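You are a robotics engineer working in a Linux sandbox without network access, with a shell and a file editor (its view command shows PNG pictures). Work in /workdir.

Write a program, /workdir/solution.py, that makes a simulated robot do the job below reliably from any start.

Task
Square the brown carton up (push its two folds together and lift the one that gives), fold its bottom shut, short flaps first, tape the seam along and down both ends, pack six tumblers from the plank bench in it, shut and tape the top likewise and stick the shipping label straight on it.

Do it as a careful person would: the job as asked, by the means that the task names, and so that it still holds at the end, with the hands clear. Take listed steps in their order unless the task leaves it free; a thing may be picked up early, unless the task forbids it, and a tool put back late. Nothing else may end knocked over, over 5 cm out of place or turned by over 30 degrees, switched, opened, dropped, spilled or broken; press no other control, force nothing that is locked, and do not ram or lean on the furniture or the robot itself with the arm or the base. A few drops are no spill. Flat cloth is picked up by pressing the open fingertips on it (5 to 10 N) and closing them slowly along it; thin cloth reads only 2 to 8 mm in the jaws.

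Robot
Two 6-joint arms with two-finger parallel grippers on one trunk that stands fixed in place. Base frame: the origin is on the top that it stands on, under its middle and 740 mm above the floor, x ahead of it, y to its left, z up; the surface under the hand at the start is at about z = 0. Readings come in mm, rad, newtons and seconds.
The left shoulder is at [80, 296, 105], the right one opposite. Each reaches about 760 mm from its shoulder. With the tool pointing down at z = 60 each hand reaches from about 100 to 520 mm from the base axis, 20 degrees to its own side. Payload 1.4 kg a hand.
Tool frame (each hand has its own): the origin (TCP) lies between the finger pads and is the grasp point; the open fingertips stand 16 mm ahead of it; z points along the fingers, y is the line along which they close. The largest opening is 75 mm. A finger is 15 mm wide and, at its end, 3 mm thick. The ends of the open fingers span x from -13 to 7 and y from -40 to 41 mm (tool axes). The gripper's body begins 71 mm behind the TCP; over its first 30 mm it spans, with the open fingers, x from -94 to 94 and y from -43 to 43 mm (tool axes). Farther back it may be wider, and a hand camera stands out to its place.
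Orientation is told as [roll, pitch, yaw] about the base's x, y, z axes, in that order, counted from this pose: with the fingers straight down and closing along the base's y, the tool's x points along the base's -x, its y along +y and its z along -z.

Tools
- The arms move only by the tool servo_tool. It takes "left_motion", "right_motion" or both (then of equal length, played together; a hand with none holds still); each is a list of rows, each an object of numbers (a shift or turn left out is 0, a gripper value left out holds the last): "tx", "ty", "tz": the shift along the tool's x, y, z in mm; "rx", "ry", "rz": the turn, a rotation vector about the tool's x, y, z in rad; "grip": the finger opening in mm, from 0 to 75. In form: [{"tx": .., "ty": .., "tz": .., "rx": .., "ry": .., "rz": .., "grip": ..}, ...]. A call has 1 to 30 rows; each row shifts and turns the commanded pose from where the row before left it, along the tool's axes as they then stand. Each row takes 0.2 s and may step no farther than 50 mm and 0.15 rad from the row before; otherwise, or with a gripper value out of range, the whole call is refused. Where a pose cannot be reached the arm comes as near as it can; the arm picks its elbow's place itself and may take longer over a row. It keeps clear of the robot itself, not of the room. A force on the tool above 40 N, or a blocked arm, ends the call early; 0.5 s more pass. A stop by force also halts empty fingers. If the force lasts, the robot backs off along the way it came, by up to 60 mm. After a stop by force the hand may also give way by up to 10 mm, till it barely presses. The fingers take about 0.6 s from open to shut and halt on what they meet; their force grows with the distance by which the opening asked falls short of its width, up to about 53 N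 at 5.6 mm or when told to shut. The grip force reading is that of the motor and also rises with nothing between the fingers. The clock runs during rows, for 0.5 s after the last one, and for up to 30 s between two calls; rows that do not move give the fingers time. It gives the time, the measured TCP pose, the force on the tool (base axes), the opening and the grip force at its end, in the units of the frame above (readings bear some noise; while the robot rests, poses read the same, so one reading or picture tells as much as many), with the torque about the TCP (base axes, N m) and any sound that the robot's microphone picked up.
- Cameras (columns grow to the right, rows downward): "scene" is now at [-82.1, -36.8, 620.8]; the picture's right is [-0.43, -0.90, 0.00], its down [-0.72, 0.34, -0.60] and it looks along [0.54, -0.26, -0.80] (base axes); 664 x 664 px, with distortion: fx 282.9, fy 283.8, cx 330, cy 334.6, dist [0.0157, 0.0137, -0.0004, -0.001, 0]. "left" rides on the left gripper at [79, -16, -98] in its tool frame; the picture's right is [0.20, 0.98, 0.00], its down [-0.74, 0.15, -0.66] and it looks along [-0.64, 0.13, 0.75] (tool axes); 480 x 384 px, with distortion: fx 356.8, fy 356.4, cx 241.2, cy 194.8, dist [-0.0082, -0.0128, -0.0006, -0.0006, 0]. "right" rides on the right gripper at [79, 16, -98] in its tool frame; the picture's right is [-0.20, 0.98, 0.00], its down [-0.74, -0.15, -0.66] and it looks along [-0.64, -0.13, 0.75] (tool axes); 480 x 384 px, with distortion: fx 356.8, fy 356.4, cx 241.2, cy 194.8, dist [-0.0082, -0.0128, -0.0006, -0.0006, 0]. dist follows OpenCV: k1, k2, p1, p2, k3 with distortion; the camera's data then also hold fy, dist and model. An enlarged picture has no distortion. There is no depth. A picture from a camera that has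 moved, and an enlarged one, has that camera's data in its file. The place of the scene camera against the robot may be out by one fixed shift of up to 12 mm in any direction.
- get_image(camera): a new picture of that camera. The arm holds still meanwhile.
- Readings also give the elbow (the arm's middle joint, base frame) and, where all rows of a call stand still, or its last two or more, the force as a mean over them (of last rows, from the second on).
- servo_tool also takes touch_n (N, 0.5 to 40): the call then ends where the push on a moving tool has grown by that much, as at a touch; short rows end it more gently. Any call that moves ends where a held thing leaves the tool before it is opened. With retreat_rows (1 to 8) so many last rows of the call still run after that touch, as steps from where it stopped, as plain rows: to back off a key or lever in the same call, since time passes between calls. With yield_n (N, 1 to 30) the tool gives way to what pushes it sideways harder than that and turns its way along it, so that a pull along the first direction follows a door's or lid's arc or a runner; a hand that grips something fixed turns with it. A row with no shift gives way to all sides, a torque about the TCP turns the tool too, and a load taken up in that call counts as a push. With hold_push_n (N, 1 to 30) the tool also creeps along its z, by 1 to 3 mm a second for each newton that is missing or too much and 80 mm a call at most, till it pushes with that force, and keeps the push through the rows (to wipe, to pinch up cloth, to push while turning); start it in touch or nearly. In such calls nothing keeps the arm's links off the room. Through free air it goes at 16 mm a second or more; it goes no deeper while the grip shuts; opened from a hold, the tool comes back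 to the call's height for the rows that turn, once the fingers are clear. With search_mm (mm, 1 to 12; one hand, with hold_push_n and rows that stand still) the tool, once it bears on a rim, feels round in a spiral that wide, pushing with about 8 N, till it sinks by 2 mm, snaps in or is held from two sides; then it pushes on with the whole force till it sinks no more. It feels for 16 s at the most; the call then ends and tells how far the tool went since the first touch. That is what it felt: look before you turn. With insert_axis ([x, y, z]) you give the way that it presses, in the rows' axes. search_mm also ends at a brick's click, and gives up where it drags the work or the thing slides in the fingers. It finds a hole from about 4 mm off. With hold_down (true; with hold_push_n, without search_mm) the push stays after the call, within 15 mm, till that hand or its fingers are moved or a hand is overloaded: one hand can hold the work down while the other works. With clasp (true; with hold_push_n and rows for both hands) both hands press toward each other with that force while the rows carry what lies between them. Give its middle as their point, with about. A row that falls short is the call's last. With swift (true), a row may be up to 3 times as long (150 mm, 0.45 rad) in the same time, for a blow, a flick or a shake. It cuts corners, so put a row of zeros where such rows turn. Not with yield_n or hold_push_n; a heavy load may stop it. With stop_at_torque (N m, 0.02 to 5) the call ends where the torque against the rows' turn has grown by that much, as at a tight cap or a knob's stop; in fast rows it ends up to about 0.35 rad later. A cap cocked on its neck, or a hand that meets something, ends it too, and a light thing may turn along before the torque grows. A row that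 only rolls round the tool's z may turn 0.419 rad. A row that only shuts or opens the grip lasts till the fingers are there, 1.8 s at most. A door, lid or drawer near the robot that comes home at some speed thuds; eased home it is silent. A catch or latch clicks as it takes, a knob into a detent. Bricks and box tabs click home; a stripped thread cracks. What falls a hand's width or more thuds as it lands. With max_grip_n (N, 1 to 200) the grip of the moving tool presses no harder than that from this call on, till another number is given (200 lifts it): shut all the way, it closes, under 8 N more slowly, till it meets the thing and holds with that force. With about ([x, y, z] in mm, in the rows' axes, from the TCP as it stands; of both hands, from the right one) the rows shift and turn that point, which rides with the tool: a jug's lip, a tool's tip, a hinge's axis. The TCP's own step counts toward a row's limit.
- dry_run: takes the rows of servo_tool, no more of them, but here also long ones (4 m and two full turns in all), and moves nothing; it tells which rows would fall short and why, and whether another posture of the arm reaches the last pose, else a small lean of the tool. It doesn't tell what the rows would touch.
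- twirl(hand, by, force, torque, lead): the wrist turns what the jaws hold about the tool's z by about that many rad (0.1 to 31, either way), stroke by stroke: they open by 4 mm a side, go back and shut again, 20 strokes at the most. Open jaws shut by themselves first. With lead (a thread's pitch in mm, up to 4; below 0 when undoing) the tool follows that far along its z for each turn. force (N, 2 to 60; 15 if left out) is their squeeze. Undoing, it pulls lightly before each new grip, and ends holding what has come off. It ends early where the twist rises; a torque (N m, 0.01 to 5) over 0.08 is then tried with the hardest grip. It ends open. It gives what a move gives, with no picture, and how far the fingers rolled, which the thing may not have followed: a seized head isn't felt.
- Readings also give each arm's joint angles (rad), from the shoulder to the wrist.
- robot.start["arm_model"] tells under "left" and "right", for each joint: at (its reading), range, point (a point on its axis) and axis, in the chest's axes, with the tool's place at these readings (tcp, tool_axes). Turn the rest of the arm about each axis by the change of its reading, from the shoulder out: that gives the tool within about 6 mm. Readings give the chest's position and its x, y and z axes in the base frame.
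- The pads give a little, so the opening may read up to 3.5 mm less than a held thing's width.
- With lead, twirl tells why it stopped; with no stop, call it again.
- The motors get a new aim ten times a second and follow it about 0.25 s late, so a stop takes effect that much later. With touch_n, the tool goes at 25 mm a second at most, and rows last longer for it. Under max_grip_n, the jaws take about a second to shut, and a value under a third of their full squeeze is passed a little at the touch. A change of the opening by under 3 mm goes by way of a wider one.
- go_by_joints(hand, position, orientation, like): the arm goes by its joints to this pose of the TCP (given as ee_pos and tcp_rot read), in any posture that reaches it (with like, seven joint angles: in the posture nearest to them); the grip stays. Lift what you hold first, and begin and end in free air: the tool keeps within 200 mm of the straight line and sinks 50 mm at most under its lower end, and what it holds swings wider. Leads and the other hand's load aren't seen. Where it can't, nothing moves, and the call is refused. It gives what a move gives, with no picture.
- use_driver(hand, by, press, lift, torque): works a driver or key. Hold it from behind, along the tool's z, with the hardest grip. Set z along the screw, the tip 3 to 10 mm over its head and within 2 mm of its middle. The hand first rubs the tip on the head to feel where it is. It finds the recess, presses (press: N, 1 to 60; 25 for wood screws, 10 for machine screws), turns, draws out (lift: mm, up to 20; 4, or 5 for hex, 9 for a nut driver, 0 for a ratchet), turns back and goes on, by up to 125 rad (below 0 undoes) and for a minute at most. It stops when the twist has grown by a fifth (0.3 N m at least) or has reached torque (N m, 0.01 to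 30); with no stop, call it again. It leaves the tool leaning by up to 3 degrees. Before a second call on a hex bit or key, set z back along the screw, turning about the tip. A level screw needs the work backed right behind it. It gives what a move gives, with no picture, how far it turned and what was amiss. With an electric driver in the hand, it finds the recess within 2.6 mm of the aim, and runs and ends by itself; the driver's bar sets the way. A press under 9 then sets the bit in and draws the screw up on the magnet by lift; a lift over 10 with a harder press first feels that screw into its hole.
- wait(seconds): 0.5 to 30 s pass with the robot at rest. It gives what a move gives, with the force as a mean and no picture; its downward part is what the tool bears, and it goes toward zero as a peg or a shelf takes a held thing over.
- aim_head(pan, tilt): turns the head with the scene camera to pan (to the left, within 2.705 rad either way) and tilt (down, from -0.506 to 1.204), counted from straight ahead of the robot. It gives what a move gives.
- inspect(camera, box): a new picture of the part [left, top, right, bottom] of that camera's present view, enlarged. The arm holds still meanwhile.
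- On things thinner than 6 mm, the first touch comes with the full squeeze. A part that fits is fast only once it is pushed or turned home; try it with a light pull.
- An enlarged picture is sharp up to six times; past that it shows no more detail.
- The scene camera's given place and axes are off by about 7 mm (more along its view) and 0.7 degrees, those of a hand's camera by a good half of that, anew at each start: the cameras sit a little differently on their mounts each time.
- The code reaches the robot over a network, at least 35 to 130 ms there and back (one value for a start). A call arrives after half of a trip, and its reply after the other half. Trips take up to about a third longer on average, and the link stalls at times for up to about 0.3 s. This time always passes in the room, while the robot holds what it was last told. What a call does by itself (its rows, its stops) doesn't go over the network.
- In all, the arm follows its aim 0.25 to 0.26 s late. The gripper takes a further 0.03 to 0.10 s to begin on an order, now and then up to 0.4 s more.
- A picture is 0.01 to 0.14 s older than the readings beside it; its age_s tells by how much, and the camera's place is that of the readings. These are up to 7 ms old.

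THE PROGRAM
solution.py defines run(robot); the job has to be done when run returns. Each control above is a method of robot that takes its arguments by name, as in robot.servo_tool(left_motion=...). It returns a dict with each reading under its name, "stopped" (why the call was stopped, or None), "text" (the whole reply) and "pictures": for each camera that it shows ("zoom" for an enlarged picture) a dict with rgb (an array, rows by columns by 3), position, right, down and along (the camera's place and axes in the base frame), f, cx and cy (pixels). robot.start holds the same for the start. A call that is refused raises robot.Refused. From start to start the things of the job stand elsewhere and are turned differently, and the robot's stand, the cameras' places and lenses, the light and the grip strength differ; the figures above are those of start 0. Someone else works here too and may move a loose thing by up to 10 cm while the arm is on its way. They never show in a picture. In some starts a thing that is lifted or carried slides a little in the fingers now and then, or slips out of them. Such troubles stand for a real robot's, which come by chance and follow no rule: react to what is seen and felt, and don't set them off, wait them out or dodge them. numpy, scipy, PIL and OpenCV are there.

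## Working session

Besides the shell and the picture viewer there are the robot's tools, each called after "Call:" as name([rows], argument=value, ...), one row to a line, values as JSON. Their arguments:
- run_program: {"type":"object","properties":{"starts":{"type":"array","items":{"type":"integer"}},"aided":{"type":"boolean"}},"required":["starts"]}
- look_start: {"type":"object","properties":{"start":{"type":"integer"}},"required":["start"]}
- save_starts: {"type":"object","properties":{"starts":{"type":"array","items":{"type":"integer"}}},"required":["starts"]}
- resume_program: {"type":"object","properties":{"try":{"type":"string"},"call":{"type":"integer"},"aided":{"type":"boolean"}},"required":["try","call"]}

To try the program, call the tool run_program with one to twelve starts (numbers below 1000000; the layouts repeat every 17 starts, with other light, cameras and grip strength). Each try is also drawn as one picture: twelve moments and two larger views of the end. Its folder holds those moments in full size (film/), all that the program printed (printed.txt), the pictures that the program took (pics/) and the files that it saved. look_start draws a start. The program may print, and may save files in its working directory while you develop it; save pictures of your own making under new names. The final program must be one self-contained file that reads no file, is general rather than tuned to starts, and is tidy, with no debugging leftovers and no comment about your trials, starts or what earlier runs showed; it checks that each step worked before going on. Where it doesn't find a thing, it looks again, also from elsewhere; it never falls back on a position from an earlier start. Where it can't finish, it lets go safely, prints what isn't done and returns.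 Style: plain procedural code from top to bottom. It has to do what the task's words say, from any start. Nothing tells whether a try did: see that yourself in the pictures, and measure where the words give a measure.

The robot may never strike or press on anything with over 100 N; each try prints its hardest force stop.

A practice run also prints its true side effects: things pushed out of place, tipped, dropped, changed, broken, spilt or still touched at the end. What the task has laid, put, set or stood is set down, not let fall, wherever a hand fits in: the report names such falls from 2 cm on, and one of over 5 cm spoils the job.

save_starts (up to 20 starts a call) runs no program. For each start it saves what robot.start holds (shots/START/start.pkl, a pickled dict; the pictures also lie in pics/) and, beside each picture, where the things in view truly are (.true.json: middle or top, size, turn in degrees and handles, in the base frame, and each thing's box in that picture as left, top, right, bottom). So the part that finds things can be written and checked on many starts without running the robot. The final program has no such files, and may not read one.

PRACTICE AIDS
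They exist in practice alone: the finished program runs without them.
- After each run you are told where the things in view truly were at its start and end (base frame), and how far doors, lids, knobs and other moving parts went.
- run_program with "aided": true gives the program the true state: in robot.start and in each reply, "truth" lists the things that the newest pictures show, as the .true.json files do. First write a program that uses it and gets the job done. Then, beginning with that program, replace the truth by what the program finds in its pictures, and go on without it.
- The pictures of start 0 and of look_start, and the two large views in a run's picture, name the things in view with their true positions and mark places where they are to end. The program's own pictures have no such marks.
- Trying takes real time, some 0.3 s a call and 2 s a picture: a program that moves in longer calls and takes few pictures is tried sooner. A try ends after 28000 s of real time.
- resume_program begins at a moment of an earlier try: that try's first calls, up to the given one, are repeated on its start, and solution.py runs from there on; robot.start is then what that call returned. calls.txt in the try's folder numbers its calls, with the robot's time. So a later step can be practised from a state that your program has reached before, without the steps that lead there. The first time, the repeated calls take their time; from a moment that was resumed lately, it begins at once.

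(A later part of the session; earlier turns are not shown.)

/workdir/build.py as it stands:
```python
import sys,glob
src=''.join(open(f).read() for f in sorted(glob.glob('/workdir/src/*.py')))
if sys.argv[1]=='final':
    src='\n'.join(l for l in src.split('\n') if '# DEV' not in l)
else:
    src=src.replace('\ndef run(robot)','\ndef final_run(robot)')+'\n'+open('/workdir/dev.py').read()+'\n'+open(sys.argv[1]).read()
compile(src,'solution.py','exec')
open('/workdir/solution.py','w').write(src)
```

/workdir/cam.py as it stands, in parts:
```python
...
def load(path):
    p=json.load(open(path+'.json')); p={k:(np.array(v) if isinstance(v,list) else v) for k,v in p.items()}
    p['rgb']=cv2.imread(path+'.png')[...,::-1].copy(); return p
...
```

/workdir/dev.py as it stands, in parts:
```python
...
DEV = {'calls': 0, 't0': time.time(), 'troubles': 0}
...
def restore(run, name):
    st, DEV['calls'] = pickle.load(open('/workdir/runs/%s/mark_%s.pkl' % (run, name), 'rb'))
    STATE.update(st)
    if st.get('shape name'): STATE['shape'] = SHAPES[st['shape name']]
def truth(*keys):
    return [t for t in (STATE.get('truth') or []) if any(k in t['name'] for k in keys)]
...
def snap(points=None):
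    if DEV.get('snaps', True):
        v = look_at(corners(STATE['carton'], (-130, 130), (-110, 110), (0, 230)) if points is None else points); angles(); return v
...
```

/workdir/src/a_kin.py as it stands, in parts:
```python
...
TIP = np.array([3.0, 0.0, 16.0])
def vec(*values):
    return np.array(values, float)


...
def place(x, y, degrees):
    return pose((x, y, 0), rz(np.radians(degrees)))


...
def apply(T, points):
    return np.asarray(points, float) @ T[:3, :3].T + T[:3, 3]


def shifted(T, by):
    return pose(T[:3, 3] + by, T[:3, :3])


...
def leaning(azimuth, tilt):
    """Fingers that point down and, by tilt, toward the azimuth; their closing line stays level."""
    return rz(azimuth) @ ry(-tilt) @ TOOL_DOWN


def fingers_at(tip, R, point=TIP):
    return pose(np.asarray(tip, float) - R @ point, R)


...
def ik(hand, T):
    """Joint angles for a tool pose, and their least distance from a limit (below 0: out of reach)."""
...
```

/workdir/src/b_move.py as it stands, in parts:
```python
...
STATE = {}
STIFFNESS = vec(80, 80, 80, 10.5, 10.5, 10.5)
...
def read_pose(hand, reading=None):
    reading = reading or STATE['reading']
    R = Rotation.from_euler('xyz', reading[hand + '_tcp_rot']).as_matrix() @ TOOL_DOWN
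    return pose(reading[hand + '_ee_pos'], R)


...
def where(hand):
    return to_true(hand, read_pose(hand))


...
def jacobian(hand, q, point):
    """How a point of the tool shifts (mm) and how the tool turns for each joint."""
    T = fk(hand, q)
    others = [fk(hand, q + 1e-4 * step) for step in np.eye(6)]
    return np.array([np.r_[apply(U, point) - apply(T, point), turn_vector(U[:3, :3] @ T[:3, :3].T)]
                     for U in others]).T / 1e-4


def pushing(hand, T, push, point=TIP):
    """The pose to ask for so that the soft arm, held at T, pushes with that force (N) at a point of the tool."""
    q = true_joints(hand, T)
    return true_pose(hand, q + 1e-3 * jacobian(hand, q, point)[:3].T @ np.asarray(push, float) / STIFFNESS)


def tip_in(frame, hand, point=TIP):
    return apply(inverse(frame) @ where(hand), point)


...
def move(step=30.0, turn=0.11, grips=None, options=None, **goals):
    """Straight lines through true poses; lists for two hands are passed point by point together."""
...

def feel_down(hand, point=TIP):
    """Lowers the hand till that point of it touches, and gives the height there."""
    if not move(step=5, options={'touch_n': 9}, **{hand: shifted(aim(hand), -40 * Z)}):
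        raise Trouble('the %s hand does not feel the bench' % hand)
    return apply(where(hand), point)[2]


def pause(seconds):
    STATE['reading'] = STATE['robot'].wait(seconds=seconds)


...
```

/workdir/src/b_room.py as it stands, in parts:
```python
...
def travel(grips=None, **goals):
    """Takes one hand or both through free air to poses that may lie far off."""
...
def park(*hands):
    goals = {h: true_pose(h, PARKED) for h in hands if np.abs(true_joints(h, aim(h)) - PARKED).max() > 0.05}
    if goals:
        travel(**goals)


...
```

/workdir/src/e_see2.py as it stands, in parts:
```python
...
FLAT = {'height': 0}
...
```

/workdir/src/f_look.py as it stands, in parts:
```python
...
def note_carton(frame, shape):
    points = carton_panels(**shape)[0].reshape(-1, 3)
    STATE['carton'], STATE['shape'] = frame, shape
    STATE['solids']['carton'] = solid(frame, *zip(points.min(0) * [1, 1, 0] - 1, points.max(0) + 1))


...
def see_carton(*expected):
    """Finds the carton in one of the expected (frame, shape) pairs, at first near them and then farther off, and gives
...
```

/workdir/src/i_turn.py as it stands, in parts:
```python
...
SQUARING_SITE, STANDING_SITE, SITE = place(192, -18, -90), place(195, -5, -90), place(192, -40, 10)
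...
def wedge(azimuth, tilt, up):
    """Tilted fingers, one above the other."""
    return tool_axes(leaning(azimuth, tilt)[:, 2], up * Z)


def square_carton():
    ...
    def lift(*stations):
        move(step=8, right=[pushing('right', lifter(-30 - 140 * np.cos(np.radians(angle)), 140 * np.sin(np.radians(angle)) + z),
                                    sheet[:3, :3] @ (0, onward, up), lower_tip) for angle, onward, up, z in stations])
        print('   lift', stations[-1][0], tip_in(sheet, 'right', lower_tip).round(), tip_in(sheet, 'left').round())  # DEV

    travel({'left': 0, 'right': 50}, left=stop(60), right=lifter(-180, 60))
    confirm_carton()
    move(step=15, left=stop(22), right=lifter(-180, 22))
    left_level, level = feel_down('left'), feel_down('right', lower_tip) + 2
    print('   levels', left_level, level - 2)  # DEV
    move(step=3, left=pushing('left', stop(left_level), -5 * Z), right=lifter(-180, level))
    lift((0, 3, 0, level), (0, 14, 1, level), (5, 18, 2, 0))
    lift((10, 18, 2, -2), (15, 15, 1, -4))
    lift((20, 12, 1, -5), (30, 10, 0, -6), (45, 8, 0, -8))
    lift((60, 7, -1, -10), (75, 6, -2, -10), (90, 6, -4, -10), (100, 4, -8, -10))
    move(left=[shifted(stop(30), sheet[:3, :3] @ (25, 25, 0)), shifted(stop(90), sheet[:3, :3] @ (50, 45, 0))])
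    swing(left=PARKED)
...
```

```bash
cd /workdir; cat >> dev.py <<'EOF'
def replay_state(run, call):
    """the arms' state after a call of an earlier run"""
    with open('/workdir/runs/%s/log.pkl' % run, 'rb') as f:
        while True:
            try: n, cmd, r = pickle.load(f)
            except EOFError: break
            if n > call: break
            STATE['command'] = cmd; STATE['reading'] = r
    DEV['calls'] = call; STATE['astray'] = set()
def felt(h, point=TIP):
    q = ik(h, read_pose(h))[0]; tau = (ik(h, STATE['command'][h])[0] - q) * STIFFNESS
    w = 1 / np.array([1, 1, 1, .15, .15, .15])
    return np.linalg.lstsq((jacobian(h, q, point)[:3] * 1e-3).T * w[:, None], tau * w, rcond=None)[0]
say = builtins.print
EOF
cat > e.py <<'EOF'
def experiment(robot):
    restore('063_start0','trouble2'); replay_state('063_start0',153)
    note_carton(SQUARING_SITE,FLAT)
    for name,RL,RR,pr,g in (('A',wedge(-1.36,0.8,-1),wedge(np.pi/2,0.35,1),vec(3,-25,16),50),
                       ('B',wedge(-1.36,0.8,-1),wedge(np.pi/2,0.12,1),vec(3,2,16),0),
                       ('C',wedge(-1.36,0.8,-1),leaning(np.pi/2,0.0),vec(7,0,16),40),
                       ('D',wedge(-1.36,0.16,-1),wedge(np.pi/2,0.35,1),vec(3,-25,16),50),
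                       ('E',wedge(-1.36,0.16,-1),wedge(np.pi/2,0.16,1),vec(3,2,16),0),
                       ('F',wedge(-1.36,0.8,-1),wedge(np.pi/2,0.6,1),vec(3,-25,16),50)):
        see_carton(); sheet=STATE['carton']@place(0,0,90); A=sheet[:3,1]
        stop=lambda z: sheet@fingers_at((0,178,z),RL)
        lifter=lambda y,z: sheet@fingers_at((0,y,z),RR,pr)
        travel({'left':0,'right':g},left=stop(60),right=lifter(-182,60))
        move(step=15,left=stop(22),right=lifter(-182,22))
        ll,lv=feel_down('left'),feel_down('right',pr)+2
        move(step=3,left=pushing('left',stop(ll),-5*Z),right=lifter(-182,lv))
        move(step=4,right=pushing('right',lifter(-165,lv),3*A,pr))
        y0=tip_in(sheet,'right',pr)[1]; out=[]; r0=None
        for f,z in ((6,0),(6,10),(8,12),(10,12),(12,12),(14,12),(16,12),(18,12)):
            move(step=8,left=pushing('left',stop(ll),-5*Z-(0.7*f*A if name in 'DE' else 0)),right=pushing('right',lifter(y0+3,lv+z),f*A+0.5*Z,pr))
            p=tip_in(sheet,'right',pr); r=np.linalg.norm(p-tip_in(sheet,'left')); r0=r0 or r
            out.append('%d:%d,%d'%(felt('right',pr)@A,r,p[2]-lv))
            if r<r0-9: break
        snap(); t=[(x['name'][13:],x.get('now')) for x in truth('left wall','back wall')]
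        say(name,round(y0),*out,t)
        move(step=8,left=pushing('left',stop(ll),-3*Z),right=[pushing('right',lifter(y0,lv+3),2*A,pr),lifter(y0-12,lv+2)])
        move(step=15,left=shifted(stop(60),10*A),right=lifter(-190,60)); park('left','right')
EOF
python3 build.py e.py
```

```text
(no output)
```

Call:
resume_program(try="063_start0", call=153, aided=true)

```text
start 0: the program ran to its end; ended at 312 s after 25 calls; force stops 0; side effects: none; picture: runs/064_start0/film.png
truly, at the start (base frame, mm): tumbler middle [315.0, -142.0, 29.0], turned -34.0 degrees; brown carton inside top [215.0, -459.0, 74.0], turned -48.0 degrees; tumbler middle [351.0, -256.0, 29.0], turned -64.0 degrees; tumbler middle [171.0, -127.0, 29.0], turned -77.0 degrees; tumbler middle [250.0, -197.0, 29.0], turned -54.0 degrees; tumbler middle [475.0, -276.0, 29.0], turned -133.0 degrees; tumbler middle [272.0, -50.0, 29.0], turned -69.0 degrees; shipping label middle [414.0, -134.0, 75.0], turned -40.0 degrees; brown carton front top flap middle [306.0, -379.0, 2.0], turned to 0.0 degrees (shut 90.0, open 0.0); brown carton left top flap middle [283.0, -359.0, 8.0], turned to 0.0 degrees (shut 90.0, open 0.0); label feeder middle [436.0, -109.0, 38.0], turned -40.0 degrees; brown carton back top flap middle [399.0, -483.0, 11.0], turned to 0.0 degrees (shut 90.0, open 0.0); brown carton left wall middle [225.0, -410.0, 8.0], turned to 2.0 degrees (shut 90.0, open 0.0); brown carton back wall middle [338.0, -537.0, 11.0], turned to 178.0 degrees (shut 90.0, open 0.0); brown carton left bottom flap middle [167.0, -462.0, 8.0], turned to 0.0 degrees (shut 90.0, open 0.0); brown carton front bottom flap middle [184.0, -487.0, 2.0], turned to 0.0 degrees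 (shut 90.0, open 0.0)
truly, at the end (base frame, mm): brown carton middle [198.0, 79.0, 2.0], turned -92.0 degrees; tumbler middle [443.0, -363.0, 29.0], turned -81.0 degrees; brown carton inside top [159.0, 81.0, 74.0], turned -92.0 degrees; tumbler middle [381.0, 60.0, 29.0], turned -88.0 degrees; tumbler middle [360.0, 162.0, 29.0], turned -97.0 degrees; tumbler middle [462.0, 120.0, 29.0], turned -27.0 degrees; tumbler middle [475.0, -276.0, 29.0], turned -133.0 degrees; shipping label middle [414.0, -134.0, 75.0], turned -40.0 degrees; brown carton left wall middle [200.0, 109.0, 8.0], turned to 2.0 degrees (shut 90.0, open 0.0); brown carton right wall middle [192.0, -91.0, 4.0], turned to 2.0 degrees (shut 90.0, open 0.0); brown carton right top flap middle [269.0, -94.0, 4.0], turned to 0.0 degrees (shut 90.0, open 0.0); brown carton left bottom flap middle [122.0, 112.0, 8.0], turned to 0.0 degrees (shut 90.0, open 0.0); brown carton back wall middle [193.0, -60.0, 11.0], turned to 178.0 degrees (shut 90.0, open 0.0); brown carton left top flap middle [277.0, 106.0, 8.0], turned to 0.0 degrees (shut 90.0, open 0.0); brown carton back top flap middle [274.0, -64.0, 11.0], turned to 0.0 degrees (shut 90.0, open 0.0); brown carton front bottom flap middle [117.0, 83.0, 2.0], turned to 0.0 degrees (shut 90.0, open 0.0)
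truly, parts that move: brown carton front top flap turns from 90 (shut) to 0 (open) degrees: 0 at the start, 0 to 0.1 on the way, 0.1 at the end; brown carton left top flap turns from 90 (shut) to 0 (open) degrees: 0 at the start, 0 to 0 on the way, 0 at the end; brown carton back top flap turns from 90 (shut) to 0 (open) degrees: 0 at the start, 0 to 0 on the way, 0 at the end; brown carton left wall turns from 90 (shut) to 0 (open) degrees: 2 at the start, 2 to 2 on the way, 2 at the end; brown carton back wall turns from 90 (shut) to 0 (open) degrees: 178 at the start, 178 to 178 on the way, 178 at the end; brown carton left bottom flap turns from 90 (shut) to 0 (open) degrees: 0 at the start, 0 to 0 on the way, 0 at the end; brown carton front bottom flap turns from 90 (shut) to 0 (open) degrees: 0 at the start, 0 to 0 on the way, 0 at the end; brown carton back bottom flap turns from 90 (shut) to 0 (open) degrees: 0 at the start, 0 to 0 on the way, 0 at the end
A -159 6:334,0 5:334,7 7:333,10 9:333,12 10:332,13 12:331,14 13:330,14 15:331,15 [('left wall', 2.0), ('back wall', 178.0)]
Traceback (most recent call last):
  File "solution.py", line 2519, in run
    experiment(robot)
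    ~~~~~~~~~~^^^^^^^
  File "solution.py", line 2554, in experiment
    ll,lv=feel_down('left'),feel_down('right',pr)+2
          ~~~~~~~~~^^^^^^^^
  File "solution.py", line 340, in feel_down
    raise Trouble('the %s hand does not feel the bench' % hand)
<run_path>.Trouble: the left hand does not feel the bench

calls 178 clock 312 real 273
```

```bash
cd /workdir; python3 - <<'EOF'
s=open('src/b_move.py').read()
old=s[s.index("def feel_down"):s.index("def pause")]
new='''def feel_down(hand, T, point=TIP):
    """Sets a point of the hand lightly on what it is meant to touch at T, and gives the height there."""
    move(step=5, **{hand: [shifted(T, 10 * Z), pushing(hand, shifted(T, -6 * Z), -3.5 * Z, point)]})
    return apply(where(hand), point)[2]


'''
s=s.replace(old,new)
open('src/b_move.py','w').write(s)
s=open('src/i_turn.py').read()
s=s.replace("feel_down('left'), feel_down('right', lower_tip) + 2","feel_down('left', stop(0)), feel_down('right', lifter(-180, 0), lower_tip) + 2")
open('src/i_turn.py','w').write(s)
s=open('e.py').read()
s=s.replace("feel_down('left'),feel_down('right',pr)+2","feel_down('left',stop(0)),feel_down('right',lifter(-182,0),pr)+2")
s=s.replace("(('A',wedge(-1.36,0.8,-1),wedge(np.pi/2,0.35,1),vec(3,-25,16),50),","(").replace("say(name,round(y0)","say(name,round(ll),round(lv),round(y0)")
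open('e.py','w').write(s)
EOF
python3 build.py e.py
```

```text
(no output)
```

Call:
resume_program(try="063_start0", call=153, aided=true)

```text
start 0: the program ran to its end; ended at 429 s after 91 calls; force stops 0; side effects: none; picture: runs/065_start0/film.png
truly, at the start (base frame, mm): tumbler middle [315.0, -142.0, 29.0], turned -34.0 degrees; brown carton inside top [215.0, -459.0, 74.0], turned -48.0 degrees; tumbler middle [351.0, -256.0, 29.0], turned -64.0 degrees; tumbler middle [171.0, -127.0, 29.0], turned -77.0 degrees; tumbler middle [250.0, -197.0, 29.0], turned -54.0 degrees; tumbler middle [475.0, -276.0, 29.0], turned -133.0 degrees; tumbler middle [272.0, -50.0, 29.0], turned -69.0 degrees; shipping label middle [414.0, -134.0, 75.0], turned -40.0 degrees; brown carton front top flap middle [306.0, -379.0, 2.0], turned to 0.0 degrees (shut 90.0, open 0.0); brown carton left top flap middle [283.0, -359.0, 8.0], turned to 0.0 degrees (shut 90.0, open 0.0); label feeder middle [436.0, -109.0, 38.0], turned -40.0 degrees; brown carton back top flap middle [399.0, -483.0, 11.0], turned to 0.0 degrees (shut 90.0, open 0.0); brown carton left wall middle [225.0, -410.0, 8.0], turned to 2.0 degrees (shut 90.0, open 0.0); brown carton back wall middle [338.0, -537.0, 11.0], turned to 178.0 degrees (shut 90.0, open 0.0); brown carton left bottom flap middle [167.0, -462.0, 8.0], turned to 0.0 degrees (shut 90.0, open 0.0); brown carton front bottom flap middle [184.0, -487.0, 2.0], turned to 0.0 degrees (shut 90.0, open 0.0)
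truly, at the end (base frame, mm): brown carton middle [206.0, 112.0, 2.0], turned -94.0 degrees; tumbler middle [443.0, -363.0, 29.0], turned -81.0 degrees; brown carton inside top [166.0, 115.0, 74.0], turned -94.0 degrees; tumbler middle [381.0, 60.0, 29.0], turned -88.0 degrees; tumbler middle [360.0, 162.0, 29.0], turned -97.0 degrees; tumbler middle [501.0, -440.0, 29.0], turned -21.0 degrees; tumbler middle [462.0, 120.0, 29.0], turned -27.0 degrees; tumbler middle [475.0, -276.0, 29.0], turned -133.0 degrees; shipping label middle [414.0, -134.0, 75.0], turned -40.0 degrees
truly, parts that move: brown carton front top flap turns from 90 (shut) to 0 (open) degrees: 0 at the start, 0 to 0.2 on the way, 0.2 at the end; brown carton left top flap turns from 90 (shut) to 0 (open) degrees: 0 at the start, 0 to 0 on the way, 0 at the end; brown carton back top flap turns from 90 (shut) to 0 (open) degrees: 0 at the start, 0 to 0 on the way, 0 at the end; brown carton left wall turns from 90 (shut) to 0 (open) degrees: 2 at the start, 2 to 2 on the way, 2 at the end; brown carton back wall turns from 90 (shut) to 0 (open) degrees: 178 at the start, 178 to 178 on the way, 178 at the end; brown carton left bottom flap turns from 90 (shut) to 0 (open) degrees: 0 at the start, 0 to 0 on the way, 0 at the end; brown carton front bottom flap turns from 90 (shut) to 0 (open) degrees: 0 at the start, 0 to 0 on the way, 0 at the end; brown carton back bottom flap turns from 90 (shut) to 0 (open) degrees: 0 at the start, 0 to 0 on the way, 0 at the end
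B -1 -2 -158 6:336,1 5:336,8 7:336,10 9:335,12 11:334,13 13:334,13 15:333,14 16:333,14 [('left wall', 2.0), ('back wall', 178.0)]
C 5 5 -147 0:289,3 0:286,10 0:273,14 [('back wall', 178.0), ('left wall', 2.0)]
D -2 -1 -157 7:333,3 5:334,8 7:333,10 9:332,11 11:332,12 13:331,12 15:330,12 17:329,12 [('left wall', 2.0), ('back wall', 178.0)]
E -2 -1 -159 7:334,3 6:335,8 7:334,10 9:333,11 12:332,11 14:332,12 16:331,12 18:330,13 [('left wall', 2.0), ('back wall', 178.0)]
F 59 18 -158 21:322,40 18:319,49 20:313,56 21:306,62 [('back wall', 178.0), ('left wall', 2.0)]
calls 244 clock 429 real 185
```

```bash
cd /workdir; ls; wc -l src/*
```

```text
__pycache__
b
build.py
calib0.py
calib1.py
cam.py
dd
dev.py
dev_old.py
devlib.py
dry.py
dry_old.py
e.py
kin.py
layouts.pkl
mont.py
mot.py
o
pickcal.py
pics
plan.py
runs
sheet.py
shots
solution.py
src
src_old
start0
t.py
t2.py
v
woods.pkl
   151 src/a_kin.py
   220 src/b_move.py
   179 src/b_room.py
   110 src/c_cam.py
    90 src/d_cal.py
   319 src/e_see.py
    70 src/e_see2.py
   175 src/f_look.py
   140 src/g_shift.py
   169 src/h_tumbler.py
   129 src/i_turn.py
   109 src/j_flaps.py
   205 src/k_tape.py
   113 src/l_label.py
   264 src/z_job.py
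  2443 total
```

```bash
cd /workdir; cat src/b_move.py src/i_turn.py
```

```text
# ---------------------------------------------------------------- moving

STATE = {}
STIFFNESS = vec(80, 80, 80, 10.5, 10.5, 10.5)


class Trouble(Exception):
    """A step of the job could not be done."""


def begin(robot):
    STATE.update(robot=robot, reading=robot.start, scene_fix=np.eye(4),
                 sag=np.zeros(6), load={h: (0, None) for h in SIDE},
                 offset={h: np.zeros(6) for h in SIDE}, shift={h: np.zeros(3) for h in SIDE},
                 mount={h: np.eye(4) for h in SIDE}, solids={}, astray=set(), tumblers={}, holding={}, packed=[], held={h: np.zeros((0, 3)) for h in SIDE})
    STATE['command'] = {h: read_pose(h) for h in SIDE}


def read_joints(hand, reading=None):
    return np.delete((reading or STATE['reading'])[hand + '_joint angles'], 2)


def read_pose(hand, reading=None):
    reading = reading or STATE['reading']
    R = Rotation.from_euler('xyz', reading[hand + '_tcp_rot']).as_matrix() @ TOOL_DOWN
    return pose(reading[hand + '_ee_pos'], R)


def joint_error(hand, q):
    return STATE['offset'][hand] + STATE['sag'] * gravity_load(hand, q)


def to_true(hand, T):
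    """Where the tool truly is when it reads T."""
    q = ik(hand, T)[0]
    return true_pose(hand, q + joint_error(hand, q))


def true_pose(hand, q):
    return shifted(fk(hand, q), STATE['shift'][hand])


def true_joints(hand, T):
    return ik(hand, shifted(T, -STATE['shift'][hand]))[0]


def motor_joints(hand, T):
    q = true_joints(hand, T)
    return q - joint_error(hand, q - joint_error(hand, q)) + load_lead(hand, q)


def load_lead(hand, q):
    """How far the motors' aims must lead for the joints to bear what the hand carries."""
    weight, centre = STATE['load'][hand]
    return 1e-3 * weight * jacobian(hand, q, centre)[2] / STIFFNESS if weight else np.zeros(6)


def where(hand):
    return to_true(hand, read_pose(hand))


def aim(hand):
    told = ik(hand, STATE['command'][hand])[0]
    q = told + joint_error(hand, told)
    for _ in range(3):
        read = told - load_lead(hand, q)
        q = read + joint_error(hand, read)
    return true_pose(hand, q)


def jacobian(hand, q, point):
    """How a point of the tool shifts (mm) and how the tool turns for each joint."""
    T = fk(hand, q)
    others = [fk(hand, q + 1e-4 * step) for step in np.eye(6)]
    return np.array([np.r_[apply(U, point) - apply(T, point), turn_vector(U[:3, :3] @ T[:3, :3].T)]
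                     for U in others]).T / 1e-4


def pushing(hand, T, push, point=TIP):
    """The pose to ask for so that the soft arm, held at T, pushes with that force (N) at a point of the tool."""
    q = true_joints(hand, T)
    return true_pose(hand, q + 1e-3 * jacobian(hand, q, point)[:3].T @ np.asarray(push, float) / STIFFNESS)


def tip_in(frame, hand, point=TIP):
    return apply(inverse(frame) @ where(hand), point)


def gap(hand):
    return STATE['reading'][hand + '_finger_gap']


def reach_margin(hand, T):
    q, margin = ik(hand, shifted(T, -STATE['shift'][hand]))
    q = q - STATE['offset'][hand]
    return min(margin, (q - Q_LOW).min(), (Q_HIGH - q).min())


def apart(A, B):
    """Distance (mm) and angle (rad) between two poses."""
    cosine = (np.trace(A[:3, :3].T @ B[:3, :3]) - 1) / 2
    return np.linalg.norm(A[:3, 3] - B[:3, 3]), np.arccos(np.clip(cosine, -1, 1))


def between(A, B, share):
    turn = turn_vector(A[:3, :3].T @ B[:3, :3])
    return pose(A[:3, 3] + share * (B[:3, 3] - A[:3, 3]), A[:3, :3] @ turn_matrix(share * turn))


def play(paths, grips=None, **options):
    """Runs the hands through equally long lists of true poses, a row each. Tells whether it ended at a touch."""
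    count = len(next(iter(paths.values())))
    for first in range(0, count, 30):
        motions = {}
        for hand, path in paths.items():
            rows = []
            for T in path[first:first + 30]:
                goal = fk(hand, motor_joints(hand, T))
                step = inverse(STATE['command'][hand]) @ goal
                row = dict(zip(('tx', 'ty', 'tz', 'rx', 'ry', 'rz'),
                               map(float, [*step[:3, 3], *turn_vector(step[:3, :3])])))
                if grips and hand in grips:
                    row['grip'] = float(grips[hand])
                rows.append(row)
                STATE['command'][hand] = goal
            motions[hand + '_motion'] = rows
        reading = STATE['reading'] = STATE['robot'].servo_tool(**motions, **options)
        if 'out of reach' in reading['text'] or reading['stopped']:
            print('   STOP', [l[:150] for l in reading['text'].split('\n') if ('stopped' in l and 'as was asked' not in l) or 'out of reach' in l])  # DEV
            STATE['astray'] |= set(paths)
        if reading['stopped']:
            for hand in paths:
                STATE['command'][hand] = read_pose(hand)
            if 'touch_n' in options:
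                return True
            raise Trouble('a move ended early: %s' % reading['stopped'])
    return False


def realign(hand):
    """After a move that ended early, gives the arm its aim anew as a whole pose. Needs free air."""
    if hand in STATE['astray']:
        T = STATE['command'][hand]
        angles = Rotation.from_matrix(T[:3, :3] @ TOOL_DOWN).as_euler('xyz')
        try:
            STATE['reading'] = STATE['robot'].go_by_joints(
                hand=hand, position=T[:3, 3].tolist(), orientation=angles.tolist(),
                like=np.insert(ik(hand, T)[0], 2, 0).tolist())
            STATE['astray'].discard(hand)
        except STATE['robot'].Refused as refusal:
            print('the %s arm keeps its aim: %s' % (hand, refusal))


def move(step=30.0, turn=0.11, grips=None, options=None, **goals):
    """Straight lines through true poses; lists for two hands are passed point by point together."""
    goals = {h: g if isinstance(g, list) else [g] for h, g in goals.items()}
    last = {h: aim(h) for h in goals}
    paths = {h: [] for h in goals}
    for k in range(max(map(len, goals.values()))):
        ends = {h: g[min(k, len(g) - 1)] for h, g in goals.items()}
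        spans = np.array([apart(last[h], ends[h]) for h in goals])
        count = max(1, int(np.ceil((spans / [step, turn]).max() - 1e-6)))
        for h in goals:
            paths[h] += [between(last[h], ends[h], (i + 1) / count) for i in range(count)]
        last = ends
    for h, path in paths.items():
        if min(reach_margin(h, T) for T in path) < 0:
            raise Trouble('the %s hand cannot reach along its way' % h)
    return play(paths, grips, **(options or {}))


def steer(hand, T, push=(0, 0, 0), lead=(0, 0, 0), within=5.0, rounds=2, axes=(1, 1, 1), step=10.0):
    """Brings the fingertips to a pose against what resists, aiming beyond it by what they fall short along the axes.
    Gives that lead, to be kept for the next stretch."""
    for _ in range(rounds):
        move(step=step, **{hand: shifted(pushing(hand, T, push), lead)})
        short = (apply(T, TIP) - apply(where(hand), TIP)) * axes
        if np.linalg.norm(short) < within:
            break
        lead = np.clip(lead + short, -25, 25)
    return lead


def feel_down(hand, T, point=TIP):
    """Sets a point of the hand lightly on what it is meant to touch at T, and gives the height there."""
    move(step=5, **{hand: [shifted(T, 10 * Z), pushing(hand, shifted(T, -6 * Z), -3.5 * Z, point)]})
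    return apply(where(hand), point)[2]


def pause(seconds):
    STATE['reading'] = STATE['robot'].wait(seconds=seconds)


def bear_down(hand, T, push):
    """Presses on what lies under the fingertips at T."""
    steer(hand, T, -push * Z, rounds=3, within=3, axes=(1, 1, 0))


def joint_path(hand, waypoints, step=42.0):
    path = []
    for qa, qb in zip(waypoints, waypoints[1:]):
        probes = [true_pose(hand, qa + (qb - qa) * k / 8) for k in range(9)]
        spans = np.array([apart(A, B) for A, B in zip(probes, probes[1:])])
        count = max(1, int(np.ceil(8 * (spans / [step, step / 320]).max())))
        path += [true_pose(hand, qa + (qb - qa) * (k + 1) / count) for k in range(count)]
    return path


def swing(grips=None, **goals):
    """Moves by the joints to true joint angles."""
    paths = {h: joint_path(h, [true_joints(h, aim(h)), np.asarray(q, float)]) for h, q in goals.items()}
    count = max(map(len, paths.values()))
    return play({h: p + p[-1:] * (count - len(p)) for h, p in paths.items()}, grips)


def set_grip(hand, opening, **options):
    play({hand: [aim(hand)]}, {hand: opening}, **options)
    return gap(hand)


# ---------------------------------------------------------------- squaring the carton and turning it over

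SQUARING_SITE, STANDING_SITE, SITE = place(192, -18, -90), place(195, -5, -90), place(192, -40, 10)


def flat_route():
    """The frames through which the flat carton is dragged to its site, clear of what stands on the bench."""
    outline = pieces_of(loop(rectangle(-170, 170, -115, 115, 6)))[:, 0]
    boxes = [STATE['solids'][name] for name in ('feeder', 'leaflet', 'gun', 'handle')]
    start, best = STATE['carton'], (-np.inf, None)
    half_way = between(start, SQUARING_SITE, 0.5)
    detours = sorted(itertools.product((0, -25, -50, -80, -110), (0, -60, -120), (0, 12, -12, 24)), key=lambda d: np.abs(d).sum())
    for dx, dy, turn in detours:
        frames = frames_along([start, shifted(half_way, (dx, dy, 0)) @ place(0, 0, turn), SQUARING_SITE], 35)
        best = max(best, (min(22, sweep_room(frames, outline, boxes)) - 1e-3 * len(frames), frames), key=lambda option: option[0])
        if best[0] > 21:
            break
    print('route', best[0], len(best[1]))  # DEV
    return best[1]


def wedge(azimuth, tilt, up):
    """Tilted fingers, one above the other."""
    return tool_axes(leaning(azimuth, tilt)[:, 2], up * Z)


def square_carton():
    """The left fingertips stop one fold; the right hand pushes the other toward it, lifts it and swings it well past
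    upright, since the card springs back."""
    sheet, lower_tip = STATE['carton'] @ place(0, 0, 90), vec(3, -25, 16)

    def stop(z):
        return sheet @ fingers_at((0, 174, z), wedge(-1.36, 0.8, -1))

    def lifter(y, z):
        return sheet @ fingers_at((0, y, z), wedge(np.pi / 2, 0.35, 1), lower_tip)

    def lift(*stations):
        move(step=8, right=[pushing('right', lifter(-30 - 140 * np.cos(np.radians(angle)), 140 * np.sin(np.radians(angle)) + z),
                                    sheet[:3, :3] @ (0, onward, up), lower_tip) for angle, onward, up, z in stations])
        print('   lift', stations[-1][0], tip_in(sheet, 'right', lower_tip).round(), tip_in(sheet, 'left').round())  # DEV

    travel({'left': 0, 'right': 50}, left=stop(60), right=lifter(-180, 60))
    confirm_carton()
    move(step=15, left=stop(22), right=lifter(-180, 22))
    left_level, level = feel_down('left', stop(0)), feel_down('right', lifter(-180, 0), lower_tip) + 2
    print('   levels', left_level, level - 2)  # DEV
    move(step=3, left=pushing('left', stop(left_level), -5 * Z), right=lifter(-180, level))
    lift((0, 3, 0, level), (0, 14, 1, level), (5, 18, 2, 0))
    lift((10, 18, 2, -2), (15, 15, 1, -4))
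    lift((20, 12, 1, -5), (30, 10, 0, -6), (45, 8, 0, -8))
    lift((60, 7, -1, -10), (75, 6, -2, -10), (90, 6, -4, -10), (100, 4, -8, -10))
    move(left=[shifted(stop(30), sheet[:3, :3] @ (25, 25, 0)), shifted(stop(90), sheet[:3, :3] @ (50, 45, 0))])
    swing(left=PARKED)
    lift((110, 3, -8, -10), (120, 2, -8, -10), (135, 3, -12, -10))
    pause(2)
    lift((120, 0, -4, -10), (105, 0, -2, -10), (90, 0, 0, -5), (85, -2, 2, 20))
    move(right=lifter(-90, 170))


def clasp_path(hand, spots, turns, inward, opening):
    """Poses that keep both fingertips on a wall while it turns, with the hand leaning where the arm has most room."""
    outline = hand_points(hand, opening)
    knots = [0, len(spots) // 2, len(spots) - 1]
    options = []
    for first in np.linspace(0.25, 0.75, 11):
        best = [max((min(room(hand, on_wall(spots[k] - back * inward, inward, turns[k] - first * turns[-1], lean), outline)
                         for back in (-15, 12)), lean) for lean in np.radians([15, 22, 30, 37])) for k in knots]
        options.append((min(best)[0], first, [lean for _, lean in best]))
    margin, first, leans = max(options)
    print('clasp', hand, round(margin), first, np.degrees(leans))  # DEV
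    return [on_wall(spot, inward, turn - first * turns[-1], np.interp(k, knots, leans))
            for k, (spot, turn) in enumerate(zip(spots, turns))]


def roll_over(frame, half, goal):
    """Clasps the two walls that stand half from the middle along the frame's y, and tips the carton's top away from
    the robot by a quarter turn, with its middle ending over the goal."""
    def beside(hand, centre):
        return raised(hand, on_wall(centre - (half + 25) * inward[hand], inward[hand], 0 * Z, 0.6), 70)

    axis, carton = frame[:3, 1], STATE['carton']
    middle = apply(carton, STATE['shape']['height'] * Z)
    outline = apply(carton, carton_panels(**STATE['shape'])[0].reshape(-1, 3)) - middle
    shares = np.r_[0, np.linspace(0, 0.82, 8), 0.82, 1]
    lifts = np.r_[0, np.full(8, 18), 0, -3]
    centres = [vec(*(middle + share * (goal[:3, 3] - middle))[:2], lift - (outline @ turn_matrix(axis * np.pi / 2 * share)[2]).min())
               for share, lift in zip(shares, lifts)]
    turns = [axis * np.pi / 2 * min(share, 0.82) for share in shares]
    inward = {h: -SIDE[h] * axis for h in SIDE}
    paths = {h: clasp_path(h, [c - half * inward[h] for c in centres], turns, inward[h], 30) for h in SIDE}
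    travel({h: 30 for h in SIDE}, **{h: beside(h, centres[0]) for h in SIDE})
    confirm_carton()
    move(**{h: shifted(paths[h][0], -12 * inward[h]) for h in SIDE})
    pushes = np.r_[np.full(len(shares) - 1, 6), 3]
    held = {h: [pushing(h, T, push * inward[h] + 0.5 * Z) for T, push in zip(paths[h], pushes)] for h in SIDE}
    move(step=6, **{h: held[h][0] for h in SIDE})
    move(step=12, turn=0.07, **{h: held[h][1:] for h in SIDE})
    move(step=8, **{h: shifted(paths[h][-1], -12 * inward[h]) for h in SIDE})
    move(**{h: beside(h, centres[-1]) for h in SIDE})


def turn_by_flap(goal):
    """Holds an upright long flap of the standing carton and slides it round to the goal."""
    start, rim, options = STATE['carton'], 234, []
    for hand, side, along, tilt, roll, end in itertools.product(
            SIDE, (1, -1), (-70, 0, 70), (-0.7, -0.5, 0.5, 0.7), (0, np.pi), (goal, goal @ place(0, 0, 180))):
        grasp = pose((along, 72 * side, rim - 20), ry(tilt) @ rz(roll) @ TOOL_DOWN)
        clear = pose((along, 72 * side, rim + 20), ry(np.sign(tilt) * 1.0) @ rz(roll) @ TOOL_DOWN)
        outline = hand_points(hand, 30)
        body = apply(grasp, outline[outline[:, 2] < -65])
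        poses = [start @ clear, *(between(start, end, share) @ grasp for share in np.linspace(0, 1, 5)), end @ clear]
        if (body[np.abs(body[:, 0]) < 115, 2] > rim + 8).all() and min(reach_margin(hand, T) for T in poses) > 0:
            options.append((min(clearance(hand, T, outline, ['carton']) for T in poses), hand, poses))
    margin, hand, poses = max(options, key=lambda option: option[0], default=(-1, None, None))
    print('turn by flap', margin, hand)  # DEV
    if margin < 0:
        raise Trouble('no hand can turn the carton round')
    park(OTHER[hand])
    travel({hand: 36}, **{hand: poses[0]})
    move(step=15, **{hand: poses[1]})
    set_grip(hand, 0, max_grip_n=200)
    move(turn=0.08, **{hand: [shifted(T, 3 * Z) for T in poses[1:-1]] + [poses[-2]]})
    set_grip(hand, 36)
    move(**{hand: poses[-1]})
    note_carton(goal, STATE['shape'])
    park(hand)
```

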